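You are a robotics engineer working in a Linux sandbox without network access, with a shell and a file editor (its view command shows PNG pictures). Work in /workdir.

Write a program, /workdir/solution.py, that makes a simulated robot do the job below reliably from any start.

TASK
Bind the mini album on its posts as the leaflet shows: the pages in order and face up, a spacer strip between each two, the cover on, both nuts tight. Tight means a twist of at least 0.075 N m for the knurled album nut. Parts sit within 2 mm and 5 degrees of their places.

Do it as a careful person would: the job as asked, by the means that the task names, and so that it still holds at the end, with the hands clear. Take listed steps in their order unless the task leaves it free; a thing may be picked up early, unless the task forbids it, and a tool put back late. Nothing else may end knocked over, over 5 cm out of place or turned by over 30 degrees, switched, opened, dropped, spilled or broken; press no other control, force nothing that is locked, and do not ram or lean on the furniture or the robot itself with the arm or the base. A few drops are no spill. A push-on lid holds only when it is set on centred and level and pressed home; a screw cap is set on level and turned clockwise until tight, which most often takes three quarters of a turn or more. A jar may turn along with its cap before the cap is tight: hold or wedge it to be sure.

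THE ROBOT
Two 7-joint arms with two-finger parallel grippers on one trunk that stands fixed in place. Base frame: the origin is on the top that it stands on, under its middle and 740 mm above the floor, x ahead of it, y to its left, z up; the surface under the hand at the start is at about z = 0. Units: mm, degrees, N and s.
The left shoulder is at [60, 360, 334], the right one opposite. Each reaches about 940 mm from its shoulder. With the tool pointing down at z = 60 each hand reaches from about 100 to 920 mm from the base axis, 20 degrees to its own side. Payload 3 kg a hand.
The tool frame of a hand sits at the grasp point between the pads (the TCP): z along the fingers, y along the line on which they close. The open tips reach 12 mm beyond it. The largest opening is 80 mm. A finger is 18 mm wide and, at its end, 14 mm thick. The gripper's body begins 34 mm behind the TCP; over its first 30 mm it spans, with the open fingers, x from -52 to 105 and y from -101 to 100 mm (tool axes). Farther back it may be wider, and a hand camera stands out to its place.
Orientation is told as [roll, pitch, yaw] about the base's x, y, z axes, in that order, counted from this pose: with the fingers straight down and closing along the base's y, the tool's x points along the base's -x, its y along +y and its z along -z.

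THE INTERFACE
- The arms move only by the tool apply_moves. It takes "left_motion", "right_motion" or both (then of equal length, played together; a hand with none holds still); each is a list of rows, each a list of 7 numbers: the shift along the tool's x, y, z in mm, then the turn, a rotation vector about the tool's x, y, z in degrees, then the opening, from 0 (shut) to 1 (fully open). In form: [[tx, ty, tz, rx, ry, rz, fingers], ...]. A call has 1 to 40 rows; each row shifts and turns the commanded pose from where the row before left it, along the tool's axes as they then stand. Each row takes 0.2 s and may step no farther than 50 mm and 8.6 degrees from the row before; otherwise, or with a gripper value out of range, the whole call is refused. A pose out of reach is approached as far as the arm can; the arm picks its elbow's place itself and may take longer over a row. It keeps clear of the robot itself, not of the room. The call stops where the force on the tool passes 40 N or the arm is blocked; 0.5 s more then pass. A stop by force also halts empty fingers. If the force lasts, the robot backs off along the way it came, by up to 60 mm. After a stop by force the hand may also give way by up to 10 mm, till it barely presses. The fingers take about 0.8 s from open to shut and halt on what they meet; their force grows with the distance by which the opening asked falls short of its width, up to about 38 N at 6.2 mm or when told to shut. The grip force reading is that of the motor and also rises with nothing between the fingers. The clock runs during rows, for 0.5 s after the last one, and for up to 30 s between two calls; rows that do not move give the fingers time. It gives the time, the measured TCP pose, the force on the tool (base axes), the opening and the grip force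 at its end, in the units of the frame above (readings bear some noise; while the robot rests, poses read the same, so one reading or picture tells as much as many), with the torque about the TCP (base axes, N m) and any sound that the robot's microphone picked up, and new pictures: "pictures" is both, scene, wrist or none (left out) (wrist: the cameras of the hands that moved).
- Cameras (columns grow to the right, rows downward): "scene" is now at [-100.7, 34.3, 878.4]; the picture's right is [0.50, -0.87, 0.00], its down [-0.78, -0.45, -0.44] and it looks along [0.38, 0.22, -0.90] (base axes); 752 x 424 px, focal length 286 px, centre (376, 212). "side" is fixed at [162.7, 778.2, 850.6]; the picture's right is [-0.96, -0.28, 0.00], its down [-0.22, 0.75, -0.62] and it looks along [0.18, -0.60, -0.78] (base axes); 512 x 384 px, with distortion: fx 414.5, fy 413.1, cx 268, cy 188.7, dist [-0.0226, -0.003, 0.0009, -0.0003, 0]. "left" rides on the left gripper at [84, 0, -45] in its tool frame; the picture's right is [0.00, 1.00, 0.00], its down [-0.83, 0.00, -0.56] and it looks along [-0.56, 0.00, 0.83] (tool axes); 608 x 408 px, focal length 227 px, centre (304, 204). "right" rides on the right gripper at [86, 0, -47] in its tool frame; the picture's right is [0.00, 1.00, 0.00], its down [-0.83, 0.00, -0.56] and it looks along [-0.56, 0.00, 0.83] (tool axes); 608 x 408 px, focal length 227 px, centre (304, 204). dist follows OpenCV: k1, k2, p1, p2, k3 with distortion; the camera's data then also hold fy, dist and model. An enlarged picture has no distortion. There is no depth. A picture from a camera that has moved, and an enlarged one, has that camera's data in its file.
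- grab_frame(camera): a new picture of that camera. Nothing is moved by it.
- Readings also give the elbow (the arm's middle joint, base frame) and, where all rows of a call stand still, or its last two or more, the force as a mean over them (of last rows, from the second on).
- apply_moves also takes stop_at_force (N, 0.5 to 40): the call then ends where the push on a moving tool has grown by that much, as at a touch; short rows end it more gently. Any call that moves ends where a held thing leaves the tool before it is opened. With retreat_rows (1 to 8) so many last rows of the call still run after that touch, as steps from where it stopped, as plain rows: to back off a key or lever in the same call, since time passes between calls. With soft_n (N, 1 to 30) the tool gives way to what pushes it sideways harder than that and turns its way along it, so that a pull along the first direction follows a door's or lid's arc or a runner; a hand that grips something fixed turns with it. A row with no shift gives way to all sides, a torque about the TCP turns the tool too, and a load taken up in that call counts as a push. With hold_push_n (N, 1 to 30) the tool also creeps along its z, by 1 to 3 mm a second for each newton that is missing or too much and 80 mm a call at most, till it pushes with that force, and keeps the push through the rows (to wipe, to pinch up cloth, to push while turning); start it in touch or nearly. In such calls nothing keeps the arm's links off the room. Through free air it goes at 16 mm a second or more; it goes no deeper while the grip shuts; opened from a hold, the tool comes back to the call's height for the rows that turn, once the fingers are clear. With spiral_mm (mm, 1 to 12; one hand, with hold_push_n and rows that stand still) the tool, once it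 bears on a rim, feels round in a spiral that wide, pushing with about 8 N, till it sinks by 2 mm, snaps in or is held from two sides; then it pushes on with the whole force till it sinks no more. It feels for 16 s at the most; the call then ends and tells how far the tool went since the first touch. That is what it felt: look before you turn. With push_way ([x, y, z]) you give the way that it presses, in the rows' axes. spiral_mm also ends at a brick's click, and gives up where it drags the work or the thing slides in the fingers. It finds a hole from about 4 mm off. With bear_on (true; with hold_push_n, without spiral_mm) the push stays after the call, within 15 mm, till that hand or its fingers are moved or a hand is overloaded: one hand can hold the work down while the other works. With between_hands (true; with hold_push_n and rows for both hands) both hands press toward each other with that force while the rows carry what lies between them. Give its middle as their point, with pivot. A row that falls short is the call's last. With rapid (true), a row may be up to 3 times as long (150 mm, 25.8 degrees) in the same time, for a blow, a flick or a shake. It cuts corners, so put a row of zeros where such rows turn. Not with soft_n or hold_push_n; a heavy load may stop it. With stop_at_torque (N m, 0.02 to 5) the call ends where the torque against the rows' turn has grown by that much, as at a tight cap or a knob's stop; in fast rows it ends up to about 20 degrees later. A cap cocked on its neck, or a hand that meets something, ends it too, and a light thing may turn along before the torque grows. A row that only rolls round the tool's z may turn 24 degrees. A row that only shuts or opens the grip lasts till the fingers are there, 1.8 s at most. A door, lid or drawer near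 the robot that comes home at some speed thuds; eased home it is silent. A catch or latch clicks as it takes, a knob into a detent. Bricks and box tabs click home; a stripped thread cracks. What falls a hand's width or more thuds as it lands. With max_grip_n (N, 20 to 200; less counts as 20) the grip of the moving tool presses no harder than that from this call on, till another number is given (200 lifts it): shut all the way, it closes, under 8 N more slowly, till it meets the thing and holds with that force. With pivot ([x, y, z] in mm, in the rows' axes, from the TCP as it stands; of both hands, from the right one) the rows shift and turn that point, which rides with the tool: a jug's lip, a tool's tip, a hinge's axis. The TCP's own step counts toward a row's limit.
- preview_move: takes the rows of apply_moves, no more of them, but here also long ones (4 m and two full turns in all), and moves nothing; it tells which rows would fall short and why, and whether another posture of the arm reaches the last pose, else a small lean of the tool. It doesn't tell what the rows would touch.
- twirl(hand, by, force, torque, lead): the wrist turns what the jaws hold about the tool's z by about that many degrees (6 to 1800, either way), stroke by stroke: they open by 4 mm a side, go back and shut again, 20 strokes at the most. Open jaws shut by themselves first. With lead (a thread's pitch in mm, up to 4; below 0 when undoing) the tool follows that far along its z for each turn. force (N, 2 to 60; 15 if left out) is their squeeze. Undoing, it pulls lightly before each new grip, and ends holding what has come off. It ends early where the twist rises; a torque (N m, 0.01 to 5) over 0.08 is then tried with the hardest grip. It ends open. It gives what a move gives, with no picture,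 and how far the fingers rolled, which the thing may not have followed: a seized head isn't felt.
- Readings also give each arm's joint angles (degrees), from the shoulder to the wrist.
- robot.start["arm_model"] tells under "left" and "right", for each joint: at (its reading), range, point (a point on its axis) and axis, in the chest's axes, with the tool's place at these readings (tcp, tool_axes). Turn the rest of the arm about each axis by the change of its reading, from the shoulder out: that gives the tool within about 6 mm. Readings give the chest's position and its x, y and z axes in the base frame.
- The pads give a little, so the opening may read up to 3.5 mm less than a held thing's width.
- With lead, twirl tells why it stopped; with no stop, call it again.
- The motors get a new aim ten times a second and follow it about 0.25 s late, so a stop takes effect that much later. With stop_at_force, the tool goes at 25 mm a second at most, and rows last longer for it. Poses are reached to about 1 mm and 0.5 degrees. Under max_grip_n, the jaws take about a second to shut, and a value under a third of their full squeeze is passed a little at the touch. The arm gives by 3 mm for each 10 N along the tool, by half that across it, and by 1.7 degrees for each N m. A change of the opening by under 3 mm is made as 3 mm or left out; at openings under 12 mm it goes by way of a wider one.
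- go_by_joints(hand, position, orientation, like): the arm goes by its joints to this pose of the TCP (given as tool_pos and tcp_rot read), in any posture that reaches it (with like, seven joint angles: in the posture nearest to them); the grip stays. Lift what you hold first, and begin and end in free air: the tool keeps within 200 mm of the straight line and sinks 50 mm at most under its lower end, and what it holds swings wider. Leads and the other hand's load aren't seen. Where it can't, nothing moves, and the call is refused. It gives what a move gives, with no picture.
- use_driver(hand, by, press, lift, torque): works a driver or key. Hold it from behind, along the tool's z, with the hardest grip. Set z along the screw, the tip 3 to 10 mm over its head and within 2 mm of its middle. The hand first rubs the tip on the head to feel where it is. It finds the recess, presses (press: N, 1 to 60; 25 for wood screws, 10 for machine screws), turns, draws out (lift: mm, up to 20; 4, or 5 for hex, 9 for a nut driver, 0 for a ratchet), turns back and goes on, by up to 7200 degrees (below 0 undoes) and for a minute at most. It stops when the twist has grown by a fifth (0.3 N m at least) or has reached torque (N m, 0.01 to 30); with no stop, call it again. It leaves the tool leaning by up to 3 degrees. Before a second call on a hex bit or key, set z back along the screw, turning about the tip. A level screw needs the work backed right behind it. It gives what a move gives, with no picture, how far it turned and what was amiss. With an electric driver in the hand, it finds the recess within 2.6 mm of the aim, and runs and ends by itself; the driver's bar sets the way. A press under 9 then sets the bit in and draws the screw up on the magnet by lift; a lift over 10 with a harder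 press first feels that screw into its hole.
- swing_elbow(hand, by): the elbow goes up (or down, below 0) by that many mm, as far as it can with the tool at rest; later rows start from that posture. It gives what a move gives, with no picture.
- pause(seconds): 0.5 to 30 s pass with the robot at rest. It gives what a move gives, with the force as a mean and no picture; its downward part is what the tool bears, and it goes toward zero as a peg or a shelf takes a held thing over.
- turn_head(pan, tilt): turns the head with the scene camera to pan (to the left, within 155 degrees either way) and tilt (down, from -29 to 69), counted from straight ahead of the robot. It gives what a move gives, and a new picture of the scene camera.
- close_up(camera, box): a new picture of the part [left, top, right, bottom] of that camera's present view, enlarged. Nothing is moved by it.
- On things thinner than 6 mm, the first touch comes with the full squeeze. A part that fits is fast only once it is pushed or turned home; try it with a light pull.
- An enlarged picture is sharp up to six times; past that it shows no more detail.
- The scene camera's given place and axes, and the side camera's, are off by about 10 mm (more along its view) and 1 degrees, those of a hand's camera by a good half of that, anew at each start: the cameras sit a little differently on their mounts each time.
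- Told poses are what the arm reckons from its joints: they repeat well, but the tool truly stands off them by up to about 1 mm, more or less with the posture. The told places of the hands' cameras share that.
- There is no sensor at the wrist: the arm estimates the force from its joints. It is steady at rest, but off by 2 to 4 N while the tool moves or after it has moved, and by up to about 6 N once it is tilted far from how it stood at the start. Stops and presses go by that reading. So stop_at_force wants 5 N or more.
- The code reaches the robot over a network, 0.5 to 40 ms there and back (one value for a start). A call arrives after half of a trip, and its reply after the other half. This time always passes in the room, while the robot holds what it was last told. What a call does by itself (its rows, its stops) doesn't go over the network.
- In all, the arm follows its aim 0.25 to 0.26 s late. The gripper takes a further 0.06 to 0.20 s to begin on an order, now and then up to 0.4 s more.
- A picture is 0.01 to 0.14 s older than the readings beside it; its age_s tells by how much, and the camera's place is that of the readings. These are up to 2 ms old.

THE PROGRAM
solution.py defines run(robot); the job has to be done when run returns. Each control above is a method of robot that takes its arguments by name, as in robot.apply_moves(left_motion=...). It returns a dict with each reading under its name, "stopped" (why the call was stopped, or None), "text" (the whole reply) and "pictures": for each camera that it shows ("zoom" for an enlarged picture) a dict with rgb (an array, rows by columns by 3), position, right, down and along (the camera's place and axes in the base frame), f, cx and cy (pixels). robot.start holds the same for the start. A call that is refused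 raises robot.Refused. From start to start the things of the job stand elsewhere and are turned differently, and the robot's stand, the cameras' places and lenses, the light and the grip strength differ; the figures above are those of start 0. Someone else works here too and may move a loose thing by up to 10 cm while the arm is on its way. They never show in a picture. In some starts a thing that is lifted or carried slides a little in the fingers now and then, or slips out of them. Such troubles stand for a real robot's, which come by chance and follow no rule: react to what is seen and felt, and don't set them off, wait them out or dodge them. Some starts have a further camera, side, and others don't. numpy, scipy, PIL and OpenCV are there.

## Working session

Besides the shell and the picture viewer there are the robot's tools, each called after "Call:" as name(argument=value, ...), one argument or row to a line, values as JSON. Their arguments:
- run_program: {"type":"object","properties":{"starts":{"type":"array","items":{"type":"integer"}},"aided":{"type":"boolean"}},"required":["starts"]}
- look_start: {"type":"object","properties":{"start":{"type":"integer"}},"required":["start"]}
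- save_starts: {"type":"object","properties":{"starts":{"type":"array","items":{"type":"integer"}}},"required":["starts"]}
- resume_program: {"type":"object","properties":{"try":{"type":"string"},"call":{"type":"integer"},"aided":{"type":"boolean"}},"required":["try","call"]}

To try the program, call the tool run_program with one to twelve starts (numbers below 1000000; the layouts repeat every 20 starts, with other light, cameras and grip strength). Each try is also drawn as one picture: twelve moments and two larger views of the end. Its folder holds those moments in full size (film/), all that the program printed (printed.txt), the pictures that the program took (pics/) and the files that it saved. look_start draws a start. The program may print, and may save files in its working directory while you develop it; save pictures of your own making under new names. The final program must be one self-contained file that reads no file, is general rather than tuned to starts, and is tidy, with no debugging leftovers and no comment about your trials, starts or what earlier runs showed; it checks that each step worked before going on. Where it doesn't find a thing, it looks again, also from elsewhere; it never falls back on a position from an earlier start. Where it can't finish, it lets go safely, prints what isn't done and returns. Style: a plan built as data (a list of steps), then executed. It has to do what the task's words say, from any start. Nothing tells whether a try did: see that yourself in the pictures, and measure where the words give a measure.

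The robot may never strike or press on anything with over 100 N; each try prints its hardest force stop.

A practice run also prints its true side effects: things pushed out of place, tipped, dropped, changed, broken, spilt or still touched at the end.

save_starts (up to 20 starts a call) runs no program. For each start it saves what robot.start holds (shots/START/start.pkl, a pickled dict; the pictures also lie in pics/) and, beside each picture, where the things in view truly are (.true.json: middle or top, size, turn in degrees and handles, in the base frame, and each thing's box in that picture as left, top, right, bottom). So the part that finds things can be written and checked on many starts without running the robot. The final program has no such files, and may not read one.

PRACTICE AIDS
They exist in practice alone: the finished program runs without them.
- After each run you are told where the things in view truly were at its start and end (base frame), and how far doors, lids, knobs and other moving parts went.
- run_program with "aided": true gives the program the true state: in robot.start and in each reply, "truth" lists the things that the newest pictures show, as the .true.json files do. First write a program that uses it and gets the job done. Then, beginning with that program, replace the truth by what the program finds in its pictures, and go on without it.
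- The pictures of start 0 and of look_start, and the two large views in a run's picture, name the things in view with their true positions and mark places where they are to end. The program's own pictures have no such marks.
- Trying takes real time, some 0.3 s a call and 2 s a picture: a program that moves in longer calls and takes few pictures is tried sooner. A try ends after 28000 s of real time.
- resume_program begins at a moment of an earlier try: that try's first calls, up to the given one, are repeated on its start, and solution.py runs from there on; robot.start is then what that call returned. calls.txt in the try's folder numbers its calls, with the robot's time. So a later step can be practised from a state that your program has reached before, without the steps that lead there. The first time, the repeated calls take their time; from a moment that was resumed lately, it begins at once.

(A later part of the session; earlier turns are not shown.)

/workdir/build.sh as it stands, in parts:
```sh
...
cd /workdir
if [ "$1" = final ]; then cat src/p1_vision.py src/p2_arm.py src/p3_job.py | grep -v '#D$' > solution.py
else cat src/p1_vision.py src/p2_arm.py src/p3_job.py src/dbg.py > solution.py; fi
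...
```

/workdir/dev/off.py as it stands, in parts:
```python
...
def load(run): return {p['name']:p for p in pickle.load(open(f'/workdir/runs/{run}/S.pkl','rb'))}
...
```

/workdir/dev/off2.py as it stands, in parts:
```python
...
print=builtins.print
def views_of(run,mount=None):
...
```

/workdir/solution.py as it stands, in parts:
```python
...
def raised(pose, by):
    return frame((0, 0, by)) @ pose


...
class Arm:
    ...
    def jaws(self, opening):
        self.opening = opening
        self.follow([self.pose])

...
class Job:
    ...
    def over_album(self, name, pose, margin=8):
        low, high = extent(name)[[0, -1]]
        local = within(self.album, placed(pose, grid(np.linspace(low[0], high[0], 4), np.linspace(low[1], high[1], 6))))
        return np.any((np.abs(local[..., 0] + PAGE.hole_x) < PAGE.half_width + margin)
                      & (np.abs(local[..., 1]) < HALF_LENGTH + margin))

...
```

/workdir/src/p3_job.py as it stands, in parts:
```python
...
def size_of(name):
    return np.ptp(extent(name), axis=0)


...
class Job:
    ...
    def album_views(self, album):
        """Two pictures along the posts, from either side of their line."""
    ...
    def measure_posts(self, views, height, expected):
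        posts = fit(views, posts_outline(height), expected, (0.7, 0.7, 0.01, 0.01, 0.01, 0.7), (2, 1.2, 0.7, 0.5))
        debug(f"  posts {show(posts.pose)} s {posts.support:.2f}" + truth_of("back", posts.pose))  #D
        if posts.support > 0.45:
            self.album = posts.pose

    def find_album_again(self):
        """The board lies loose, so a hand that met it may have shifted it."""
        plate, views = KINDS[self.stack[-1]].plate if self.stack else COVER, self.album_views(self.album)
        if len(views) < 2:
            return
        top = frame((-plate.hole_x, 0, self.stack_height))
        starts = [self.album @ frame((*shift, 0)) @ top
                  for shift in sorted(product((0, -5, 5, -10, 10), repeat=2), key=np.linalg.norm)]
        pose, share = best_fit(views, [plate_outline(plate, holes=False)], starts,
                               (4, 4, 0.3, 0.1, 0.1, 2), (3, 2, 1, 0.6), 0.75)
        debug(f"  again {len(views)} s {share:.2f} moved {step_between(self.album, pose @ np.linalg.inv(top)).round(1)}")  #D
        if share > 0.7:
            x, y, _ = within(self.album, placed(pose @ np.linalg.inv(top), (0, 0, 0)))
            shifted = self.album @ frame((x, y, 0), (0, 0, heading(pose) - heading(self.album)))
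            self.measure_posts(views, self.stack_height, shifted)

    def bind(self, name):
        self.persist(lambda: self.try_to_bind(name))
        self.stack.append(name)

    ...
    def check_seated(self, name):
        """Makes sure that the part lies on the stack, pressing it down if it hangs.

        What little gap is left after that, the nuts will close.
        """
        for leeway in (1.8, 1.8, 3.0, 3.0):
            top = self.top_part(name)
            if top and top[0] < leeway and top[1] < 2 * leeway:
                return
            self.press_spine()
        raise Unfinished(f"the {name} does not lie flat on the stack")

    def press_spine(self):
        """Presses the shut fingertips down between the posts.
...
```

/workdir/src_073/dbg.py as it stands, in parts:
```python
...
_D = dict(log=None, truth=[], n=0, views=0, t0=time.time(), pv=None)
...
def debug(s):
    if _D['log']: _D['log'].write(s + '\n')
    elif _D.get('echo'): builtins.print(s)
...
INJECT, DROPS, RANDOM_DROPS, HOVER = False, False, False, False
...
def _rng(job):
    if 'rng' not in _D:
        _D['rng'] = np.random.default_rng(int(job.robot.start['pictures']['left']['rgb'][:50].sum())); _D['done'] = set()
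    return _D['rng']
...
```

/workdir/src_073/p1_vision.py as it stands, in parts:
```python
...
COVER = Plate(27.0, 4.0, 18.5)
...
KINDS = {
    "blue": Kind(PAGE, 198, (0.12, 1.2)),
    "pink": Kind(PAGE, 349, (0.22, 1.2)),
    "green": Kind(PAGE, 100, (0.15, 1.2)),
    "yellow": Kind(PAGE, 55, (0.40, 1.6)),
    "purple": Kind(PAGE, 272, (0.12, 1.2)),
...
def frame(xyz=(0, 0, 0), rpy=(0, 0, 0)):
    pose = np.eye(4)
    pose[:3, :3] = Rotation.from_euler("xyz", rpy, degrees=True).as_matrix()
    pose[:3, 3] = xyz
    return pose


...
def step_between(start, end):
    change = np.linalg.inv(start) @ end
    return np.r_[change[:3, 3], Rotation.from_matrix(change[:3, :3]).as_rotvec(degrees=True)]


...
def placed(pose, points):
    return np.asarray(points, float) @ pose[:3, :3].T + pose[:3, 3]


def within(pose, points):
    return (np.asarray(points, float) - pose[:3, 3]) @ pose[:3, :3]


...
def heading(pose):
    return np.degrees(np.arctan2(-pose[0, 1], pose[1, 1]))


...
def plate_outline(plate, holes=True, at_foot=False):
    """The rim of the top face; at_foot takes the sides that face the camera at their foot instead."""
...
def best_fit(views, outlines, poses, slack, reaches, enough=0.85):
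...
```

Call:
resume_program(
  try="073_start51018",
  call=143,
  aided=true,
)

```text
start 51018: the program ran to its end; ended at 208 s after 7 calls; force stops 0; side effects: none; picture: runs/074_start51018/film.png
truly, at the start (base frame, mm): blue album page middle [290.0, 30.0, 18.0], turned -90.0 degrees; spacer strip middle [285.0, 515.0, 16.0], turned 0.0 degrees; pink album page middle [205.0, 410.0, 18.0], turned -90.0 degrees; spacer strip middle [285.0, -75.0, 16.0], turned 0.0 degrees; green album page middle [375.0, 410.0, 18.0], turned -90.0 degrees; spacer strip middle [285.0, 565.0, 16.0], turned 0.0 degrees; yellow album page middle [205.0, 30.0, 18.0], turned -90.0 degrees; spacer strip middle [285.0, -125.0, 16.0], turned 0.0 degrees; purple album page middle [290.0, 410.0, 16.0], turned -90.0 degrees; rose-print album cover middle [375.0, 30.0, 16.0], turned -90.0 degrees; knurled album nut middle [330.0, 260.0, 12.0], turned -90.0 degrees; knurled album nut middle [330.0, 180.0, 12.0], turned -90.0 degrees; mini album leaflet middle [570.0, 223.0, 133.0], turned -89.0 degrees; keepsake lid middle [540.0, -400.0, 19.0], turned -90.0 degrees; grey craft board middle [300.0, 220.0, 7.0], turned -90.0 degrees
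truly, at the end (base frame, mm): blue album page middle [235.0, 220.0, 15.0], turned -90.0 degrees; spacer strip middle [289.0, 515.0, 16.0], turned 0.0 degrees; pink album page middle [209.0, 410.0, 18.0], turned -90.0 degrees; spacer strip middle [289.0, -75.0, 16.0], turned 0.0 degrees; green album page middle [379.0, 410.0, 18.0], turned -90.0 degrees; spacer strip middle [289.0, 565.0, 16.0], turned 0.0 degrees; yellow album page middle [209.0, 30.0, 18.0], turned -90.0 degrees; spacer strip middle [289.0, -125.0, 16.0], turned 0.0 degrees; purple album page middle [294.0, 410.0, 16.0], turned -90.0 degrees; rose-print album cover middle [379.0, 30.0, 16.0], turned -90.0 degrees; knurled album nut middle [334.0, 260.0, 12.0], turned -90.0 degrees; knurled album nut middle [334.0, 180.0, 12.0], turned -90.0 degrees; album back with posts middle [235.0, 220.0, 30.0], turned -90.0 degrees; grey craft board middle [304.0, 220.0, 7.0], turned -90.0 degrees; mini album leaflet middle [570.0, 223.0, 133.0], turned -89.0 degrees; napkin middle [499.0, 835.0, 25.0], its own corners [[530.0, 927.0, 2.0], [477.0, 869.0, 10.0], [518.0, 718.0, 0.0], [569.0, 744.0, 48.0]], 18% lying open
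after lowering [227.5, 219.6, 26.8] [-0.1, 0.1, 90.0] F [-6.4, -3.5, 3.7] w 22.4 {'blue album': [235.0, 220.0, 15.0], 'pink album': [209.0, 410.0, 18.0], 'album back': [235.0, 220.0, 30.0]}
.9
right_joint angles: [66.4, 38.4, 7.1, 113.3, -9.3, 28.9, -9.8]
right_elbow: [154.9, -117.0, 531.0]
right joints allow a turn about the tool's z of: [160.0, -230.0]
chest position: [-0.0, -0.0, 333.9]
chest axes: [[1.0, 0.0, 0.0], [0.0, 1.0, 0.0], [0.0, 0.0, 1.0]]
head pan, tilt: [27.2, 64.2]
stopped in row 14 (right hand): the held thing left the tool; the commanded pose is now the measured one
rise 0.6 [227.5, 219.6, 26.8] [0.0, 0.0, 90.0] F [-5.9, -0.9, 2.7] w 22.4 {'blue album': [235.0, 220.0, 15.0], 'pink album': [209.0, 410.0, 18.0], 'album back': [235.0, 220.0, 30.0]}
open [227.5, 219.6, 26.7] [0.0, 0.0, 90.0] F [-1.0, -2.1, 2.2] w 64.0 {'blue album': [235.0, 220.0, 15.0], 'pink album': [209.0, 410.0, 18.0], 'album back': [235.0, 220.0, 30.0]}
up [230.3, 218.8, 42.2] [0.0, 0.0, 90.0] F [0.5, -2.2, -0.7] w 64.0 {'blue album': [235.0, 220.0, 15.0], 'pink album': [209.0, 410.0, 18.0], 'album back': [235.0, 220.0, 30.0]}
```

```bash
cd /workdir && cp dev/final_073.py solution.py
```

```text
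(no output)
```

```bash
cd /workdir && python3 - <<'E'
p='src/p3_job.py'; s=open(p).read()
old=s[s.index("    def find_album_again(self):"):s.index("    def bind(self, name):")]
new='''    def find_album_again(self, *just_added):
        """The board lies loose, so a hand that met it may have shifted it."""
        stack, views = [*self.stack, *just_added], self.album_views(self.album)
        if len(views) < 2:
            return
        plate, height = KINDS[stack[-1]].plate if stack else COVER, sum(size_of(name)[2] for name in stack)
        top = frame((-plate.hole_x, 0, height))
        starts = [self.album @ frame((*shift, 0)) @ top
                  for shift in sorted(product((0, -5, 5, -10, 10), repeat=2), key=np.linalg.norm)]
        pose, share = best_fit(views, [plate_outline(plate, holes=False)], starts,
                               (4, 4, 0.3, 0.1, 0.1, 2), (3, 2, 1, 0.6), 0.75)
        debug(f"  again {len(views)} s {share:.2f} moved {step_between(self.album, pose @ np.linalg.inv(top)).round(1)}")  #D
        if share > 0.7:
            x, y, _ = within(self.album, placed(pose @ np.linalg.inv(top), (0, 0, 0)))
            shifted = self.album @ frame((x, y, 0), (0, 0, heading(pose) - heading(self.album)))
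            self.measure_posts(views, height, shifted)

'''
s=s.replace(old,new)
old='''            if top and top[0] < leeway and top[1] < 2 * leeway:
                return
            self.press_spine()
'''
new='''            if top is None:
                self.find_album_again(name)
            elif top[0] < leeway and top[1] < 2 * leeway:
                return
            self.press_spine()
'''
assert old in s
s=s.replace(old,new)
open(p,'w').write(s)
E
cat dev/res.py | cut -c1-200 | head -40; sed -n 60,140p src/dbg.py | cut -c1-200
```

```text
"""usage: res.py RUN CK [NAME=value ...] : debug build that resumes from a checkpoint"""
import sys, base64, subprocess, re
subprocess.run(['./build.sh'], cwd='/workdir')
s = open('/workdir/solution.py').read()
if sys.argv[1] != '-':
    n = int(sys.argv[2]); b = base64.b64encode(open(f'/workdir/runs/{sys.argv[1]}/ck{n:02d}.pkl', 'rb').read()).decode()
    s = s.replace('RESUME = None', f'RESUME = (0, {n - 1}, "{b}")')
s += '\n' + '\n'.join(sys.argv[3:]) + '\n'
open('/workdir/solution.py', 'w').write(s)
    if job.board is not None:
        d = {k: getattr(job, k) for k in keys}; d['board'] = dict(job.board.__dict__)
        for a in (job.left, job.right): d[a.side] = a.mount, a.parked
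        d['time'] = max(job.left.reply['time'], job.right.reply['time'])
        pickle.dump(d, open(f'ck{number + 1:02d}.pkl', 'wb'))
    return False

QUICK = False
def experiment(robot):
    arm = Arm(robot, 'right'); arm.opening = arm.width
    def state(tag):
        r = robot.grab_frame(camera='right')
        debug(f"{tag} " + str([(t['centre'], t['yaw']) for t in r['truth'] if 'nut' in t['name']]))
    state('start'); home = arm.pose
    for torque in (0.15, 0.2, 0.3, 0.4, 0.55, 0.8):
        r = robot.twirl(hand='right', by=90, force=15, torque=torque, lead=0.8); arm.note(r)
        debug(f"twirl {torque} {r['text'].split('head pan')[-1]!r} {show(arm.pose)} T {r['right_ft_torque']}")
        state('  after'); arm.opening = arm.width; arm.settle(home)

INJECT, DROPS, RANDOM_DROPS, HOVER = False, False, False, False
_carry, _set_nut_on, _fetch = Job.carry, Job.set_nut_on, Job.fetch
def _rng(job):
    if 'rng' not in _D:
        _D['rng'] = np.random.default_rng(int(job.robot.start['pictures']['left']['rgb'][:50].sum())); _D['done'] = set()
    return _D['rng']
def carry(self, arm, way, pace=25):
    rng = _rng(self); key = (len(self.stack), len(self.nuts_on)); name = arm.load.name; load = arm.load
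    length = sum(np.linalg.norm(b[:3, 3] - a[:3, 3]) for a, b in zip([arm.pose] + way, way))
    if DROPS and key not in _D['done'] and length > 60 and np.abs(within(self.album, way[-1][:3, 3])[:2]).max() < 50:
        _D['done'].add(key)
        if name == 'nut' or rng.random() < (0.25 if len(self.stack) > 2 else 0):
            back = rng.uniform(28, 55) if name == 'nut' else rng.uniform(5, 70) if name == 'spacer' else rng.uniform(22, 45)
            rows = arm.rows(way, pace); left = back
            while np.linalg.norm(rows[-1][:3]) < left and len(rows) > 1: left -= np.linalg.norm(rows.pop()[:3])
            k = max(0, 1 - left / max(1e-6, np.linalg.norm(rows[-1][:3])))
            rows[-1] = [v * k for v in rows[-1][:6]] + [(size_of(name)[0] + 12) / 80]
            for i in range(0, len(rows), 40): arm.note(self.robot.apply_moves(**{arm.side + '_motion': rows[i:i + 40]}))
            arm.opening = size_of(name)[0] + 12
            print(f'  INJECT drop {name} back {back:.0f} stack {self.stack_height}')
            self.lost(arm)
    if HOVER and key not in _D['done'] and length > 60 and np.abs(within(self.album, way[-1][:3, 3])[:2]).max() < 50:
        _D['done'].add(key)
        if rng.random() < HOVER:
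            back = 0 if rng.random() < 0.55 else rng.uniform(0, 16)
            rows = arm.rows(way, pace); left = back
            while np.linalg.norm(rows[-1][:3]) < left and len(rows) > 1: left -= np.linalg.norm(rows.pop()[:3])
            k = max(0, 1 - left / max(1e-6, np.linalg.norm(rows[-1][:3])))
            rows[-1] = [v * k for v in rows[-1][:6]] + [0]
            for i in range(0, len(rows), 40): arm.note(self.robot.apply_moves(**{arm.side + '_motion': rows[i:i + 40]}))
            arm.jaws(size_of(name)[0] + 12)
            debug(f'  INJECT hover drop {name} back {back:.0f} stack {self.stack_height}')
            self.lost(arm)
    if RANDOM_DROPS and length > 60 and _D.get(key, 0) < 2 and rng.random() < (0.65, 0.25)[_D.get(key, 0)]:
        _D[key] = _D.get(key, 0) + 1
        rows = arm.rows(way, pace); lens = np.cumsum([np.linalg.norm(r[:3]) for r in rows])
        climb = next((l for l, z in zip(lens, np.cumsum([-r[2] for r in rows])) if arm.pose[2, 3] + z > self.floor + 55), 0)
        at = rng.uniform(min(climb, lens[-1] / 2), lens[-1] - 12); n = int(np.searchsorted(lens, at)); rows = rows[:n + 1]
        k = 1 - (lens[n] - at) / max(1e-6, np.linalg.norm(rows[-1][:3]))
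        rows[-1] = [v * k for v in rows[-1][:6]] + [(size_of(name)[0] + 12) / 80]
        for i in range(0, len(rows), 40): arm.note(self.robot.apply_moves(**{arm.side + '_motion': rows[i:i + 40]}))
        arm.opening = size_of(name)[0] + 12
        debug(f'  INJECT drop {name} at {at:.0f} of {lens[-1]:.0f}'); _D['drops'] = _D.get('drops', 0) + 1
        self.lost(arm)
    return _carry(self, arm, way, pace)
def set_nut_on(self, side):
    rng = _rng(self)
    if INJECT and side == 1 and 'moved' not in _D:
        _D['moved'] = True; old = self.where('nut')
        self.fetch('nut', lambda load: [self.hand_on_nut(side, POST_HEIGHT, yaw) for yaw in (90, 135)])
        spots = [(22, -30), (22, 0), (28, -68), (40, 0), (32, -40), (46, -45), (25, -12), (34, 20)]
        x, y = spots[rng.integers(len(spots))]; arm = self.right
        place = frame((*placed(self.album, (x, y, 0))[:2], self.floor + (55 if x == -25 else 32)))
        for yaw in ((0, 180) if abs(y) < 62 else (90, 45, 0)):
            goal = place @ tool_frame((0, 0, NUT_GRIP + 4), (0, 0, yaw))
            way = self.route(arm, raised(goal, 50), load=arm.load)
            if way and not arm.follow([at_least(p, 96) for p in way], 25):
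                arm.descend(goal); break
        print(f'  INJECT move nut {x} {y}', show(arm.pose))
        self.let_go(arm); self.known['nut'] = [old]
    return _set_nut_on(self, side)
Job.carry, Job.set_nut_on = carry, set_nut_on
```

```bash
cd /workdir && cat >> src/dbg.py <<'E'

LOWER_DROP = False
_descend, _let_go = Arm.descend, Job.let_go
def descend(self, goal, force=7):
    job = _D.get('job'); drop = self.pose[2, 3] - goal[2, 3]
    if LOWER_DROP and job and self.load and self.load.name != 'nut' and drop > 6 and job.over_album(self.load.name, self.pose @ self.load.pose):
        rng, key = _rng(job), ('low', len(job.stack))
        if key not in _D['done']:
            _D['done'].add(key)
            if rng.random() < LOWER_DROP:
                short = min(drop - 1, rng.uniform(3, 7))
                _descend(self, raised(goal, short), force)
                if self.width > size_of(self.load.name)[0] - 6:
                    self.jaws(size_of(self.load.name)[0] + 6); self.jaws(0)
                debug(f'  INJECT lower drop {self.load.name} short {short:.1f} w {self.width}')
                return self.pose[2, 3] - goal[2, 3]
    return _descend(self, goal, force)
Arm.descend = descend
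_init = Job.__init__
def init(self, robot):
    _init(self, robot); _D['job'] = self
Job.__init__ = init
E
python3 dev/res.py - 0 QUICK=True LOWER_DROP=0.8 && tail -3 solution.py
```

```text
2072 solution.py

QUICK=True
LOWER_DROP=0.8
```

Call:
run_program(
  starts=[51018,45001,45006,45019],
  aided=true,
)

```text
start 51018: the program ran to its end; ended at 950 s after 863 calls; force stops 0; side effects: none; picture: runs/075_start51018/film.png
truly, at the start (base frame, mm): blue album page middle [290.0, 30.0, 18.0], turned -90.0 degrees; spacer strip middle [285.0, 515.0, 16.0], turned 0.0 degrees; pink album page middle [205.0, 410.0, 18.0], turned -90.0 degrees; spacer strip middle [285.0, -75.0, 16.0], turned 0.0 degrees; green album page middle [375.0, 410.0, 18.0], turned -90.0 degrees; spacer strip middle [285.0, 565.0, 16.0], turned 0.0 degrees; yellow album page middle [205.0, 30.0, 18.0], turned -90.0 degrees; spacer strip middle [285.0, -125.0, 16.0], turned 0.0 degrees; purple album page middle [290.0, 410.0, 16.0], turned -90.0 degrees; rose-print album cover middle [375.0, 30.0, 16.0], turned -90.0 degrees; knurled album nut middle [330.0, 260.0, 12.0], turned -90.0 degrees; knurled album nut middle [330.0, 180.0, 12.0], turned -90.0 degrees; mini album leaflet middle [570.0, 223.0, 133.0], turned -89.0 degrees; keepsake lid middle [540.0, -400.0, 19.0], turned -90.0 degrees; grey craft board middle [300.0, 220.0, 7.0], turned -90.0 degrees
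truly, at the end (base frame, mm): blue album page middle [230.0, 222.0, 15.0], turned -91.0 degrees; spacer strip middle [249.0, 222.0, 30.0], turned 89.0 degrees; pink album page middle [230.0, 222.0, 22.0], turned -91.0 degrees; spacer strip middle [249.0, 222.0, 23.0], turned 89.0 degrees; green album page middle [230.0, 222.0, 29.0], turned -91.0 degrees; spacer strip middle [249.0, 221.0, 37.0], turned 89.0 degrees; yellow album page middle [230.0, 222.0, 36.0], turned -91.0 degrees; spacer strip middle [249.0, 221.0, 16.0], turned 89.0 degrees; purple album page middle [230.0, 222.0, 41.0], turned -90.0 degrees; rose-print album cover middle [230.0, 222.0, 44.0], turned -90.0 degrees; knurled album nut middle [249.0, 261.0, 57.0], turned -90.0 degrees; knurled album nut middle [249.0, 181.0, 57.0], turned -87.0 degrees; keepsake box middle [295.0, -400.0, 24.0], turned -90.0 degrees; napkin middle [499.0, 835.0, 25.0], its own corners [[530.0, 927.0, 2.0], [477.0, 869.0, 10.0], [518.0, 718.0, 0.0], [569.0, 744.0, 48.0]], 18% lying open; keepsake lid middle [540.0, -400.0, 19.0], turned -90.0 degrees
The leaflet's order: blue, pink, green, yellow, purple
  Trying again: the spacer slipped out of the fingers
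The album is bound.

start 45001: the program ran to its end; ended at 831 s after 768 calls; force stops 0; side effects: none; picture: runs/075_start45001/film.png
truly, at the start (base frame, mm): blue album page middle [340.0, -20.0, 18.0], turned -90.0 degrees; spacer strip middle [335.0, 465.0, 16.0], turned 0.0 degrees; pink album page middle [255.0, 360.0, 18.0], turned -90.0 degrees; spacer strip middle [335.0, -125.0, 16.0], turned 0.0 degrees; green album page middle [425.0, 360.0, 18.0], turned -90.0 degrees; spacer strip middle [335.0, 515.0, 16.0], turned 0.0 degrees; yellow album page middle [255.0, -20.0, 18.0], turned -90.0 degrees; spacer strip middle [335.0, -175.0, 16.0], turned 0.0 degrees; purple album page middle [340.0, 360.0, 16.0], turned -90.0 degrees; rose-print album cover middle [425.0, -20.0, 16.0], turned -90.0 degrees; knurled album nut middle [380.0, 210.0, 12.0], turned -90.0 degrees; knurled album nut middle [365.0, 141.0, 12.0], turned 16.0 degrees; mini album leaflet middle [607.0, 152.0, 133.0], turned -90.0 degrees; keepsake lid middle [590.0, -450.0, 19.0], turned -90.0 degrees; keepsake box middle [345.0, -450.0, 24.0], turned -90.0 degrees; grey craft board middle [350.0, 170.0, 7.0], turned -90.0 degrees
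truly, at the end (base frame, mm): blue album page middle [280.0, 171.0, 15.0], turned -90.0 degrees; spacer strip middle [299.0, 171.0, 30.0], turned 90.0 degrees; pink album page middle [280.0, 171.0, 22.0], turned -90.0 degrees; spacer strip middle [299.0, 171.0, 37.0], turned 90.0 degrees; green album page middle [280.0, 171.0, 29.0], turned -90.0 degrees; spacer strip middle [299.0, 171.0, 23.0], turned 90.0 degrees; yellow album page middle [281.0, 171.0, 36.0], turned -90.0 degrees; spacer strip middle [299.0, 171.0, 16.0], turned 90.0 degrees; purple album page middle [281.0, 171.0, 41.0], turned -90.0 degrees; rose-print album cover middle [281.0, 171.0, 44.0], turned -90.0 degrees; knurled album nut middle [299.0, 211.0, 57.0], turned -89.0 degrees; knurled album nut middle [299.0, 131.0, 57.0], turned 15.0 degrees; keepsake box middle [345.0, -450.0, 24.0], turned -90.0 degrees; napkin middle [549.0, 785.0, 25.0], its own corners [[579.0, 877.0, 2.0], [527.0, 819.0, 10.0], [568.0, 668.0, 0.0], [619.0, 694.0, 48.0]], 18% lying open; keepsake lid middle [590.0, -450.0, 19.0], turned -90.0 degrees
The leaflet's order: blue, pink, green, yellow, purple
  Trying again: the purple slipped out of the fingers
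The album is bound.

start 45006: the program ran to its end; ended at 862 s after 833 calls; force stops 0; side effects: none; picture: runs/075_start45006/film.png
truly, at the start (base frame, mm): blue album page middle [290.0, 80.0, 18.0], turned -90.0 degrees; spacer strip middle [285.0, 565.0, 16.0], turned 0.0 degrees; pink album page middle [205.0, 460.0, 18.0], turned -90.0 degrees; spacer strip middle [285.0, -25.0, 16.0], turned 0.0 degrees; green album page middle [375.0, 460.0, 18.0], turned -90.0 degrees; spacer strip middle [285.0, 615.0, 16.0], turned 0.0 degrees; yellow album page middle [205.0, 80.0, 18.0], turned -90.0 degrees; spacer strip middle [285.0, -75.0, 16.0], turned 0.0 degrees; purple album page middle [290.0, 460.0, 16.0], turned -90.0 degrees; rose-print album cover middle [375.0, 80.0, 16.0], turned -90.0 degrees; knurled album nut middle [330.0, 310.0, 12.0], turned -90.0 degrees; knurled album nut middle [330.0, 230.0, 12.0], turned -90.0 degrees; mini album leaflet middle [564.0, 252.0, 133.0], turned -92.0 degrees; grey craft board middle [300.0, 270.0, 7.0], turned -90.0 degrees; album back with posts middle [230.0, 270.0, 30.0], turned -90.0 degrees
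truly, at the end (base frame, mm): blue album page middle [252.0, 273.0, 15.0], turned -90.0 degrees; spacer strip middle [271.0, 272.0, 16.0], turned 90.0 degrees; pink album page middle [252.0, 272.0, 22.0], turned -90.0 degrees; spacer strip middle [271.0, 273.0, 30.0], turned 90.0 degrees; green album page middle [252.0, 273.0, 29.0], turned -90.0 degrees; spacer strip middle [271.0, 272.0, 37.0], turned 90.0 degrees; yellow album page middle [253.0, 273.0, 36.0], turned -90.0 degrees; spacer strip middle [271.0, 272.0, 23.0], turned 90.0 degrees; purple album page middle [253.0, 272.0, 41.0], turned -90.0 degrees; rose-print album cover middle [396.0, 81.0, 16.0], turned -90.0 degrees; knurled album nut middle [351.0, 311.0, 12.0], turned -90.0 degrees; knurled album nut middle [351.0, 231.0, 12.0], turned -90.0 degrees; keepsake box middle [295.0, -350.0, 24.0], turned -90.0 degrees; napkin middle [499.0, 885.0, 25.0], its own corners [[530.0, 977.0, 2.0], [477.0, 919.0, 10.0], [518.0, 768.0, 0.0], [569.0, 794.0, 48.0]], 18% lying open
The leaflet's order: blue, pink, green, yellow, purple
  Trying again: the move ended early: the arm fell short
  Trying again: the purple slipped out of the fingers
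Stopped: the purple does not lie flat on the stack
Not done: put on page 5; put on the cover; screw the first nut tight; screw the second nut tight; make sure the first nut is still tight; clear the hands

start 45019: the program ran to its end; ended at 870 s after 852 calls; force stops 0; side effects: none; picture: runs/075_start45019/film.png
truly, at the start (base frame, mm): blue album page middle [290.0, -120.0, 18.0], turned -90.0 degrees; spacer strip middle [285.0, 365.0, 16.0], turned 0.0 degrees; pink album page middle [205.0, 260.0, 18.0], turned -90.0 degrees; spacer strip middle [285.0, -225.0, 16.0], turned 0.0 degrees; green album page middle [375.0, 260.0, 18.0], turned -90.0 degrees; spacer strip middle [285.0, 415.0, 16.0], turned 0.0 degrees; yellow album page middle [205.0, -120.0, 18.0], turned -90.0 degrees; spacer strip middle [285.0, -275.0, 16.0], turned 0.0 degrees; purple album page middle [290.0, 260.0, 16.0], turned -90.0 degrees; rose-print album cover middle [375.0, -120.0, 16.0], turned -90.0 degrees; knurled album nut middle [330.0, 110.0, 12.0], turned -90.0 degrees; knurled album nut middle [330.0, 30.0, 12.0], turned -90.0 degrees; mini album leaflet middle [563.0, 53.0, 133.0], turned -90.0 degrees; keepsake box middle [295.0, -550.0, 24.0], turned -90.0 degrees; grey craft board middle [300.0, 70.0, 7.0], turned -90.0 degrees; keepsake lid middle [540.0, -550.0, 19.0], turned -90.0 degrees
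truly, at the end (base frame, mm): blue album page middle [235.0, 69.0, 15.0], turned -90.0 degrees; spacer strip middle [254.0, 69.0, 30.0], turned 90.0 degrees; pink album page middle [235.0, 70.0, 22.0], turned -90.0 degrees; spacer strip middle [254.0, 69.0, 37.0], turned 90.0 degrees; green album page middle [235.0, 69.0, 29.0], turned -90.0 degrees; spacer strip middle [253.0, 69.0, 16.0], turned 90.0 degrees; yellow album page middle [235.0, 69.0, 36.0], turned -90.0 degrees; spacer strip middle [253.0, 69.0, 23.0], turned 90.0 degrees; purple album page middle [236.0, 70.0, 41.0], turned -90.0 degrees; rose-print album cover middle [236.0, 69.0, 45.0], turned -90.0 degrees; knurled album nut middle [254.0, 30.0, 57.0], turned -88.0 degrees; knurled album nut middle [254.0, 110.0, 57.0], turned 179.0 degrees; keepsake box middle [295.0, -550.0, 24.0], turned -90.0 degrees; napkin middle [499.0, 685.0, 25.0], its own corners [[529.0, 777.0, 2.0], [477.0, 719.0, 10.0], [518.0, 568.0, 0.0], [569.0, 594.0, 48.0]], 18% lying open; keepsake lid middle [540.0, -550.0, 19.0], turned -90.0 degrees
The leaflet's order: blue, pink, green, yellow, purple
  Trying again: the way to it was blocked
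  Trying again: the green slipped out of the fingers
The album is bound.
```

```bash
cd /workdir && awk '/Step 15/{f=1} f' runs/075_start45006/log.txt | grep -v "^    view\|drawn\|by joints" | cut -c1-230 | head -90
```

```text
Step 15: put on page 5   [682s]
  t 696 628
  choice ('left', False, 0.0, 6.0, 0.0, 90.0, 0.0) [-44.0, -28.7, -0.1, 152.3, 0.2, 56.3, 0.5]
  look purple [290.1 459.0 16.6] h-0.0 t0.3  TRUE [290.0, 460.0, 16.0] y-90.0 t0 z[14.0, 17.0]
  choice ('left', False, 0.0, 6.0, 0.0, 90.0, 0.0) [-82.6, -59.9, 94.0, 173.6, 90.0, 59.8, 14.9]
  close purple [290.1 458.8 16.5] h-0.0 t0.0 s 0.99  TRUE [290.0, 460.0, 16.0] y-90.0 t0 z[14.0, 17.0]
  grip overlap 6.0 width 52.9 hand [290.7 459.3 22.7] h90.2 t0.3
  held purple s 0.98 change [ 0.81  0.45  0.25 -0.01  0.28 -0.37] at [291.1 80.2 43.5] h-0.6 t0.2  TRUE [290.0, 82.0, 43.0] y-91.0 t0 z[41.0, 44.0]
    stopped left [289.9 79.9 29.5] h90.3 t0.1 w 18.9: stopped in row 4 (left hand): the held thing left the tool; the commanded pose is now the measured one
    stopped left [289.7 79.8 29.5] h90.3 t0.1 w 0.0: stopped in row 2 (left hand): the force on the tool changed by as much as was asked; the commanded pose now li
    stopped left [289.6 79.8 29.4] h90.3 t0.1 w 0.0: stopped in row 2 (left hand): the force on the tool changed by as much as was asked; the commanded pose now li
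  LOST purple at [290.1 79.8 42.8] h-0.2 t0.2 t 725.1
  fell to [290.4 79.3 16.4] h0.3 t0.5  TRUE [290.0, 81.0, 16.0] y-90.0 t0 z[14.0, 17.0]
  Trying again: the purple slipped out of the fingers   [728s]
  choice ('right', True, -15.0, 7.5, 0.0, 90.0, 0.0) [55.4, 9.5, -2.2, 114.4, 0.7, 56.3, 8.0]
  look purple [290.6 81.1 17.1] h0.3 t0.1  TRUE [290.0, 81.0, 16.0] y-90.0 t0 z[14.0, 17.0]
  choice ('right', True, -15.0, 7.5, 0.0, 90.0, 0.0) [54.8, 16.6, 5.9, 140.5, -4.4, 22.8, -26.0]
  close purple [290.6 81.1 17.1] h0.3 t0.1 s 1.00  TRUE [290.0, 81.0, 16.0] y-90.0 t0 z[14.0, 17.0]
  grip overlap 4.7 width 52.7 hand [290.9 66.2 24.8] h90.5 t0.1
  held purple s 0.98 change [ 0.93  0.28  0.8   0.02 -0.05  0.05] at [231.5 270.6 65.8] h0.1 t0.2  TRUE [231.0, 270.0, 65.0] y-90.0 t0 z[63.0, 66.0]
  gap 4 off [ 0.05 -0.01  0.26 -0.55 -0.12 -0.19]
  gap 1.5 off [ 0.15 -0.01  0.26  0.15  0.18  0.31]
  gap -2 off [-0.26 -0.61  0.06  0.15  0.08 -0.19]
  gap -5 off [ 0.14  0.19 -0.24 -0.05 -0.32  0.31]
  held purple s 0.96 change [-0.25  0.1   0.01 -0.01  0.02  0.05] at [230.6 270.7 52.5] h-0.3 t0.3  TRUE [230.0, 271.0, 51.0] y-90.0 t0 z[49.0, 53.0]
  engaged [[-0.5, -40.1, 38.1], [-0.2, 39.9, 38.5]] F [1.0, -0.2, 0.1]
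  INJECT lower drop purple short 6.2 w 0.0
  lowered gap 5.2 F [0.9, -2.0, 0.9]
  top purple s 0.41 off [1.41 0.7  0.36] tilt 0.8  TRUE [253.0, 272.0, 41.0] y-90.0 t0 z[39.0, 43.0]
  again 2 s 0.52 moved [ 8.6  1.8  0.1  0.   0.  -0.2]
  pressed [254.5 271.6 54.2] h90.4 t0.1
  top purple s 0.50 off [1.27 1.74 0.1 ] tilt 0.8  TRUE [253.0, 272.0, 41.0] y-90.0 t0 z[39.0, 43.0]
  again 2 s 0.52 moved [ 8.4  1.7  0.1  0.1  0.  -0.2]
  pressed [256.0 270.9 54.1] h90.2 t0.1
  top purple s 0.51 off [ 0.93  1.78 -0.1 ] tilt 0.8  TRUE [253.0, 272.0, 41.0] y-90.0 t1 z[39.0, 43.0]
  again 2 s 0.50 moved [ 8.3  1.9  0.1  0.1  0.  -0.2]
  pressed [255.2 271.1 54.3] h89.8 t0.1
  top purple s 0.44 off [1.18 1.78 0.56] tilt 1.6  TRUE [253.0, 272.0, 41.0] y-90.0 t1 z[39.0, 43.0]
  again 2 s 0.49 moved [ 8.4  1.9 -0.   0.1  0.  -0.2]
    stopped right [255.2 270.6 54.5] h90.3 t0.2 w 0.0: stopped in row 9 (right hand): the force on the tool changed by as much as was asked; the commanded pose now l
  pressed [255.2 270.6 54.5] h90.3 t0.2
Stopped: the purple does not lie flat on the stack   [841s]
Not done: put on page 5; put on the cover; screw the first nut tight; screw the second nut tight; make sure the first nut is still tight; clear the hands   [841s]
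```

```bash
cd /workdir && for r in 51018 45001 45006 45019; do echo == $r; grep -n "INJECT\|again\|LOST\|pressed\|pull" runs/075_start$r/log.txt | cut -c1-170; done
```

```text
== 51018
126:  INJECT lower drop spacer short 6.9 w 0.0
203:  INJECT lower drop spacer short 4.8 w 15.7
256:  INJECT lower drop green short 4.1 w 43.7
263:  pressed [254.8 221.6 41.1] h90.3 t0.2
310:  INJECT lower drop spacer short 6.0 w 0.0
377:  LOST spacer at [255.7 75.7 66.6] h-0.3 t0.1 t 665.6
381:  Trying again: the spacer slipped out of the fingers   [619s]
482:  INJECT lower drop cover short 4.4 w 52.8
== 45001
93:  INJECT lower drop blue short 5.8 w 0.0
171:  INJECT lower drop pink short 3.6 w 0.0
218:  INJECT lower drop spacer short 4.7 w 0.0
248:  INJECT lower drop green short 6.4 w 52.9
302:  INJECT lower drop spacer short 3.7 w 0.0
333:  INJECT lower drop yellow short 3.4 w 0.0
363:  INJECT lower drop spacer short 4.4 w 0.0
381:  LOST purple at [271.6 171.5 65.5] h0.0 t0.5 t 628.3
389:  Trying again: the purple slipped out of the fingers   [604s]
412:  INJECT lower drop purple short 6.4 w 0.0
442:  INJECT lower drop cover short 4.2 w 52.9
== 45006
93:  INJECT lower drop blue short 3.3 w 52.7
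140:  INJECT lower drop spacer short 5.1 w 0.0
216:  INJECT lower drop spacer short 3.9 w 0.0
292:  INJECT lower drop spacer short 3.9 w 0.0
322:  INJECT lower drop yellow short 5.4 w 52.7
364:  Trying again: the move ended early: the arm fell short   [621s]
372:  again 2 s 0.94 moved [ 0.2  0.4  0.1 -0.   0.1 -0.4]
420:  LOST purple at [290.1 79.8 42.8] h-0.2 t0.2 t 725.1
426:  Trying again: the purple slipped out of the fingers   [728s]
450:  INJECT lower drop purple short 6.2 w 0.0
458:  again 2 s 0.52 moved [ 8.6  1.8  0.1  0.   0.  -0.2]
459:  pressed [254.5 271.6 54.2] h90.4 t0.1
466:  again 2 s 0.52 moved [ 8.4  1.7  0.1  0.1  0.  -0.2]
467:  pressed [256.0 270.9 54.1] h90.2 t0.1
474:  again 2 s 0.50 moved [ 8.3  1.9  0.1  0.1  0.  -0.2]
475:  pressed [255.2 271.1 54.3] h89.8 t0.1
482:  again 2 s 0.49 moved [ 8.4  1.9 -0.   0.1  0.  -0.2]
484:  pressed [255.2 270.6 54.5] h90.3 t0.2
== 45019
143:  INJECT lower drop spacer short 6.2 w 0.0
153:  Trying again: the way to it was blocked   [270s]
156:  again 2 s 0.91 moved [-0.4 -0.5 -0.3 -0.1 -0.   0. ]
180:  INJECT lower drop pink short 6.7 w 0.0
230:  INJECT lower drop spacer short 5.3 w 0.0
248:  LOST green at [219.9 69.1 66.9] h0.0 t0.3 t 458.1
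256:  Trying again: the green slipped out of the fingers   [431s]
279:  INJECT lower drop green short 5.0 w 16.6
287:  again 2 s 0.82 moved [ 6.8 -0.2  0.5 -0.3 -0.   0. ]
290:  pressed [261.9 69.2 40.4] h89.8 t0.2
320:  INJECT lower drop spacer short 4.1 w 0.0
352:  INJECT lower drop yellow short 6.2 w 17.2
360:  pressed [262.0 69.2 47.2] h89.9 t0.4
390:  INJECT lower drop spacer short 4.2 w 15.8
425:  INJECT lower drop purple short 3.3 w 0.0
455:  INJECT lower drop cover short 3.8 w 52.8
```

```bash
cd /workdir && cat dev/ttop2.py | head -40; grep -n "class View" -A32 src/p1_vision.py | cut -c1-140; grep -n "def best_fit" -A16 src/p1_vision.py; grep -n "view\|again\|posts" runs/075_start45006/log.txt | sed -n '/purple/,$p' | tail -1; sed -n 448,460p runs/075_start45006/log.txt | cut -c1-150
```

```text
exec(open('/workdir/dev/off2.py').read())
import re
_D['echo']=False
res=pickle.load(open('dev/ttop.pkl','rb')); ims=[]
for r in res:
    if r[2]=='pos' and r[3]=='purple':
        run=r[0]; log=open(f'runs/{run}/log.txt').read(); k=log.index('  top purple')
        ns=[int(x) for x in re.findall(r'    view (\d+)',log[:k])][-2:]; V=views_of(run)
        ck=pickle.load(open(f'runs/{run}/ck15.pkl','rb')); b=Board.__new__(Board); b.__dict__.update(ck['board'])
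        pose=ck['album']@frame((-18.5,0,31))
        for n in ns[:1]:
            view=V[n]; grey=board_grey(view,b)
            points = placed(pose, grid(np.linspace(-0.8, 0.8, 12) * 27, np.r_[-58:-22:2, 24:60:2]))
            colours = view.colours(points)[view.shows(points)]; sh=tones(colours,grey)
            print(run,r[8],grey.round(0),np.median(colours,0).round(0),[round(float(np.median(s)),2) for s in sh],round(stands_out(*sh).mean(),2),{k[:2]:round(float(likeness(k,*sh).mean()),2) for k in PAGE_COLOURS+['cover'] if likeness(k,*sh).mean()>.02})
181:class View:
182-    """A hand camera's picture, with the pose and the opening of the hand that took it."""
183-
184-    def __init__(self, picture, arm):
185-        self.rgb = picture["rgb"].astype(np.float32)
186-        self.focal = picture["f"]
187-        self.centre = np.array([picture["cx"], picture["cy"]]) - 0.5
188-        self.told = frame(picture["position"])
189-        self.told[:3, :3] = Rotation.from_matrix(
190-            np.stack([picture["right"], picture["down"], picture["along"]], 1)).as_matrix()
191-        self.tool, self.width, self.mount = arm.pose, arm.width, arm.mount
192-        self.finger_margin = 2.5
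193-
194-    @property
195-    def camera(self):
196-        return self.told @ self.mount
197-
198-    def project(self, points, mount=None):
199-        local = within(self.camera if mount is None else self.told @ mount, points)
200-        return self.centre + self.focal * local[..., :2] / np.maximum(local[..., 2:], 1e-3)
201-
202-    def colours(self, points):
203-        return self.sample(self.project(points))
204-
205-    def sample(self, pixels):
206-        pixels = np.clip(pixels, -1e4, 1e4).astype(np.float32)
207-        flat = pixels.reshape(pixels.shape[0], -1, 2)
208-        colours = cv2.remap(self.rgb, flat, None, cv2.INTER_LINEAR, borderMode=cv2.BORDER_REPLICATE)
209-        return colours.reshape(*pixels.shape[:-1], 3)
210-
211-    def shows(self, points):
212-        """Which points lie inside the picture and not behind a finger."""
213-        pixels = self.project(points)
323:def best_fit(views, outlines, poses, slack, reaches, enough=0.85):
324-    best = None
325-    for pose in poses:
326-        results = [fit(views, outline, pose, slack, reaches) for outline in outlines]
327-        best = max(([best] if best else []) + results, key=lambda result: result.support)
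328-        if best.support >= enough:
329-            break
330-    return best
331-
332-
333-def outlines_of(name):
334-    plate = KINDS[name].plate
335-    return [plate_outline(plate), plate_outline(plate, at_foot=True)] if plate else [nut_outline]
336-
337-
338-# --------------------------------------------------------------------- finding the parts
339-
482:  again 2 s 0.49 moved [ 8.4  1.9 -0.   0.1  0.  -0.2]
    drawn d048
  engaged [[-0.5, -40.1, 38.1], [-0.2, 39.9, 38.5]] F [1.0, -0.2, 0.1]
  INJECT lower drop purple short 6.2 w 0.0
  lowered gap 5.2 F [0.9, -2.0, 0.9]
    view 120 right [219.8 250.9 91.7] h89.8 t0.1 f517
    view 121 right [281.0 271.2 92.4] h89.8 t0.1 f456
  top purple s 0.41 off [1.41 0.7  0.36] tilt 0.8  TRUE [253.0, 272.0, 41.0] y-90.0 t0 z[39.0, 43.0]
    drawn d049
    view 122 right [219.5 250.4 92.0] h89.8 t0.2 f519
    view 123 right [281.4 270.8 92.3] h89.9 t0.0 f457
  again 2 s 0.52 moved [ 8.6  1.8  0.1  0.   0.  -0.2]
  pressed [254.5 271.6 54.2] h90.4 t0.1
    view 124 right [219.0 250.6 91.8] h89.8 t0.0 f518
```

```bash
cd /workdir && python3 - <<'E'
p='src/p3_job.py'; s=open(p).read()
old='''        starts = [self.album @ frame((*shift, 0)) @ top
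                  for shift in sorted(product((0, -5, 5, -10, 10), repeat=2), key=np.linalg.norm)]
        pose, share = best_fit(views, [plate_outline(plate, holes=False)], starts,
'''
new='''        shifts = sorted(product(range(-30, 31, 5), range(-10, 11, 5)), key=lambda shift: np.hypot(*shift))
        starts = [self.album @ frame((*shift, 0)) @ top for shift in shifts]
        pose, share = best_fit(views, [plate_outline(plate, holes=False)], starts,
'''
assert old in s; s=s.replace(old,new)
old='''            shifted = self.album @ frame((x, y, 0), (0, 0, heading(pose) - heading(self.album)))
            self.measure_posts(views, height, shifted)
'''
new='''            before = self.album
            self.measure_posts(views, height, before @ frame((x, y, 0), (0, 0, heading(pose) - heading(before))))
            shift = frame(self.album[:3, 3] - before[:3, 3])
            self.rests = {name: [shift @ rest for rest in rests] for name, rests in self.rests.items()}
'''
assert old in s; s=s.replace(old,new)
open(p,'w').write(s)
E
cat dev/off2.py | head -30; ./build.sh >/dev/null; cat > dev/t134.py <<'E'
exec(open('/workdir/dev/off2.py').read())
import re, glob, time
_D['echo']=False
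def trial(run, ck, ns, added, off=(0,0)):
    d=pickle.load(open(f'runs/{run}/ck{ck:02d}.pkl','rb')); V=views_of(run)
    job=Job.__new__(Job); job.stack=list(d['stack']); job.rests=d['rests']; job.album=d['album']@frame((*off,0))
    job.album_views=lambda a:[V[n] for n in ns]
    t=time.process_time(); job.find_album_again(*added)
    return within(d['album'],job.album[:3,3])[:2].round(1), round(time.process_time()-t,1)
print('dragged', trial('075_start45006',15,(122,123),['purple']))
rng=np.random.default_rng(0)
for run in ('075_start45001','075_start51018'):
    log=open(f'runs/{run}/log.txt').read()
    for step in range(7,17):
        part=log[log.index(f'Step {step}:'):log.index(f'Step {step+1}:')]
        k=part.rindex('  top '); name=part[k:].split()[1]
        ns=[int(x) for x in re.findall(r'    view (\d+)',part[:k])][-2:]
        offs=[(0,0)]+[(round(rng.uniform(-27,27)),round(rng.uniform(-6,6))) for _ in range(2)]
        print(run,name,[(o,)+trial(run,step,ns,[name],o) for o in offs])
E
python3 dev/t134.py; cp dev/final_073.py solution.py
```

```text
import sys,types
src=''.join(open(f'/workdir/src/{n}.py').read() for n in ('p1_vision','p2_arm','p3_job','dbg'))
exec(src)
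_D['echo']=True
print=builtins.print
def views_of(run,mount=None):
    out=[]
    with open(f'/workdir/runs/{run}/views.pkl','rb') as f:
        while True:
            try: p=pickle.load(f)
            except EOFError: break
            out.append(p)
    class L:
        def __len__(s): return len(out)
        def __getitem__(s,i):
            p=dict(out[i]); p['rgb']=cv2.imdecode(p['rgb'],1)
            m=p['mount'] if mount is None or p['side']!='right' else mount
            v=View(p,types.SimpleNamespace(pose=p['pose'],width=p['width'],mount=m)); v.truth=p['truth']; v.side=p['side']; return v
    return L()
def draw(view,items,size=(608,408),tag=''):
    im=np.clip(view.rgb,0,255).astype(np.uint8)[...,::-1].copy()
    for outline,pose in items:
        l = np.vstack(visible_edges(view, outline, pose))[:, :3]
        for u in view.project(l): cv2.circle(im,tuple(np.round(u*16).astype(int)),10,(0,255,0),-1,cv2.LINE_AA,4)
    im=cv2.resize(im[::-1,::-1].copy(),size); cv2.putText(im,str(tag),(5,size[1]-8),0,.6,(0,255,255),1); return im
def sheet(ims,cols,fn='/workdir/dev/a.png'):
    ims=list(ims)
    while len(ims)%cols: ims.append(ims[0]*0)
    cv2.imwrite(fn,np.vstack([np.hstack(ims[i:i+cols]) for i in range(0,len(ims),cols)]))
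import json,glob,os
dragged (array([22.2,  1.3]), 1.8)
075_start45001 blue [((0, 0), array([0.2, 0.5]), 0.1), ((7, -3), array([0.3, 0.5]), 0.4), ((-25, -6), array([0.2, 0.5]), 2.1)]
075_start45001 spacer [((0, 0), array([ 0., -0.]), 0.1), ((17, 5), array([ 0., -0.]), 1.2), ((6, 3), array([ 0., -0.]), 0.1)]
075_start45001 pink [((0, 0), array([ 0.2, -0.3]), 0.1), ((2, 5), array([ 0.2, -0.3]), 0.2), ((17, -6), array([ 0.2, -0.3]), 1.2)]
075_start45001 spacer [((0, 0), array([-0.6,  0.2]), 0.2), ((19, -6), array([-0.6,  0.2]), 1.8), ((12, -4), array([-0.6,  0.2]), 0.7)]
075_start45001 green [((0, 0), array([0.4, 0. ]), 0.1), ((20, 0), array([0.4, 0. ]), 1.6), ((-11, -1), array([0.4, 0. ]), 0.6)]
075_start45001 spacer [((0, 0), array([-0.8,  0.1]), 0.1), ((-25, -5), array([-0.8,  0.1]), 2.0), ((9, 2), array([-0.8,  0.1]), 0.4)]
075_start45001 yellow [((0, 0), array([ 0.3, -0.1]), 0.1), ((6, -1), array([ 0.3, -0.1]), 0.1), ((27, 6), array([ 0.3, -0.1]), 2.4)]
075_start45001 spacer [((0, 0), array([-0.4,  0.1]), 0.1), ((10, 2), array([-0.4,  0.1]), 0.5), ((10, -1), array([-0.4,  0.1]), 0.4)]
075_start45001 purple [((0, 0), array([ 0.1, -0. ]), 0.1), ((-20, 3), array([ 0.1, -0. ]), 1.5), ((1, -2), array([ 0.1, -0. ]), 0.1)]
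075_start45001 cover [((0, 0), array([ 0.3, -0.2]), 0.1), ((-1, 5), array([ 0.3, -0.2]), 0.2), ((23, -2), array([ 0.3, -0.2]), 1.7)]
075_start51018 blue [((0, 0), array([0.5, 0.2]), 0.1), ((4, -2), array([0.5, 0.2]), 0.2), ((5, -2), array([0.5, 0.2]), 0.1)]
075_start51018 spacer [((0, 0), array([-0.2, -0.2]), 0.1), ((-6, 5), array([-0.2, -0.2]), 0.4), ((-15, 1), array([-0.2, -0.2]), 1.2)]
075_start51018 pink [((0, 0), array([0.3, 0.6]), 0.1), ((-22, 4), array([0.3, 0.6]), 1.9), ((16, -3), array([0.3, 0.6]), 1.3)]
075_start51018 spacer [((0, 0), array([-0.2,  0.9]), 0.1), ((20, -5), array([-0.2,  0.9]), 1.6), ((-9, -4), array([-0.2,  0.9]), 1.0)]
075_start51018 green [((0, 0), array([-0.8, -0. ]), 0.1), ((-3, 4), array([-0.8, -0. ]), 0.1), ((-15, -5), array([-0.8, -0. ]), 1.3)]
075_start51018 spacer [((0, 0), array([0.4, 0. ]), 0.1), ((-5, -4), array([0.4, 0. ]), 0.4), ((-22, 1), array([0.4, 0. ]), 1.8)]
075_start51018 yellow [((0, 0), array([-0.3, -0.1]), 0.1), ((-11, 2), array([-0.3, -0.1]), 0.5), ((-16, 5), array([-0.3, -0.1]), 1.2)]
075_start51018 spacer [((0, 0), array([0.3, 0. ]), 0.1), ((-7, -5), array([0.3, 0. ]), 0.5), ((7, 5), array([0.3, 0. ]), 0.4)]
075_start51018 purple [((0, 0), array([0.6, 0.1]), 0.1), ((-3, 5), array([0.6, 0.1]), 0.2), ((0, -1), array([0.6, 0.1]), 0.1)]
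075_start51018 cover [((0, 0), array([0., 0.]), 2.8), ((6, 6), array([6., 6.]), 2.7), ((24, 0), array([24.,  0.]), 2.7)]
```

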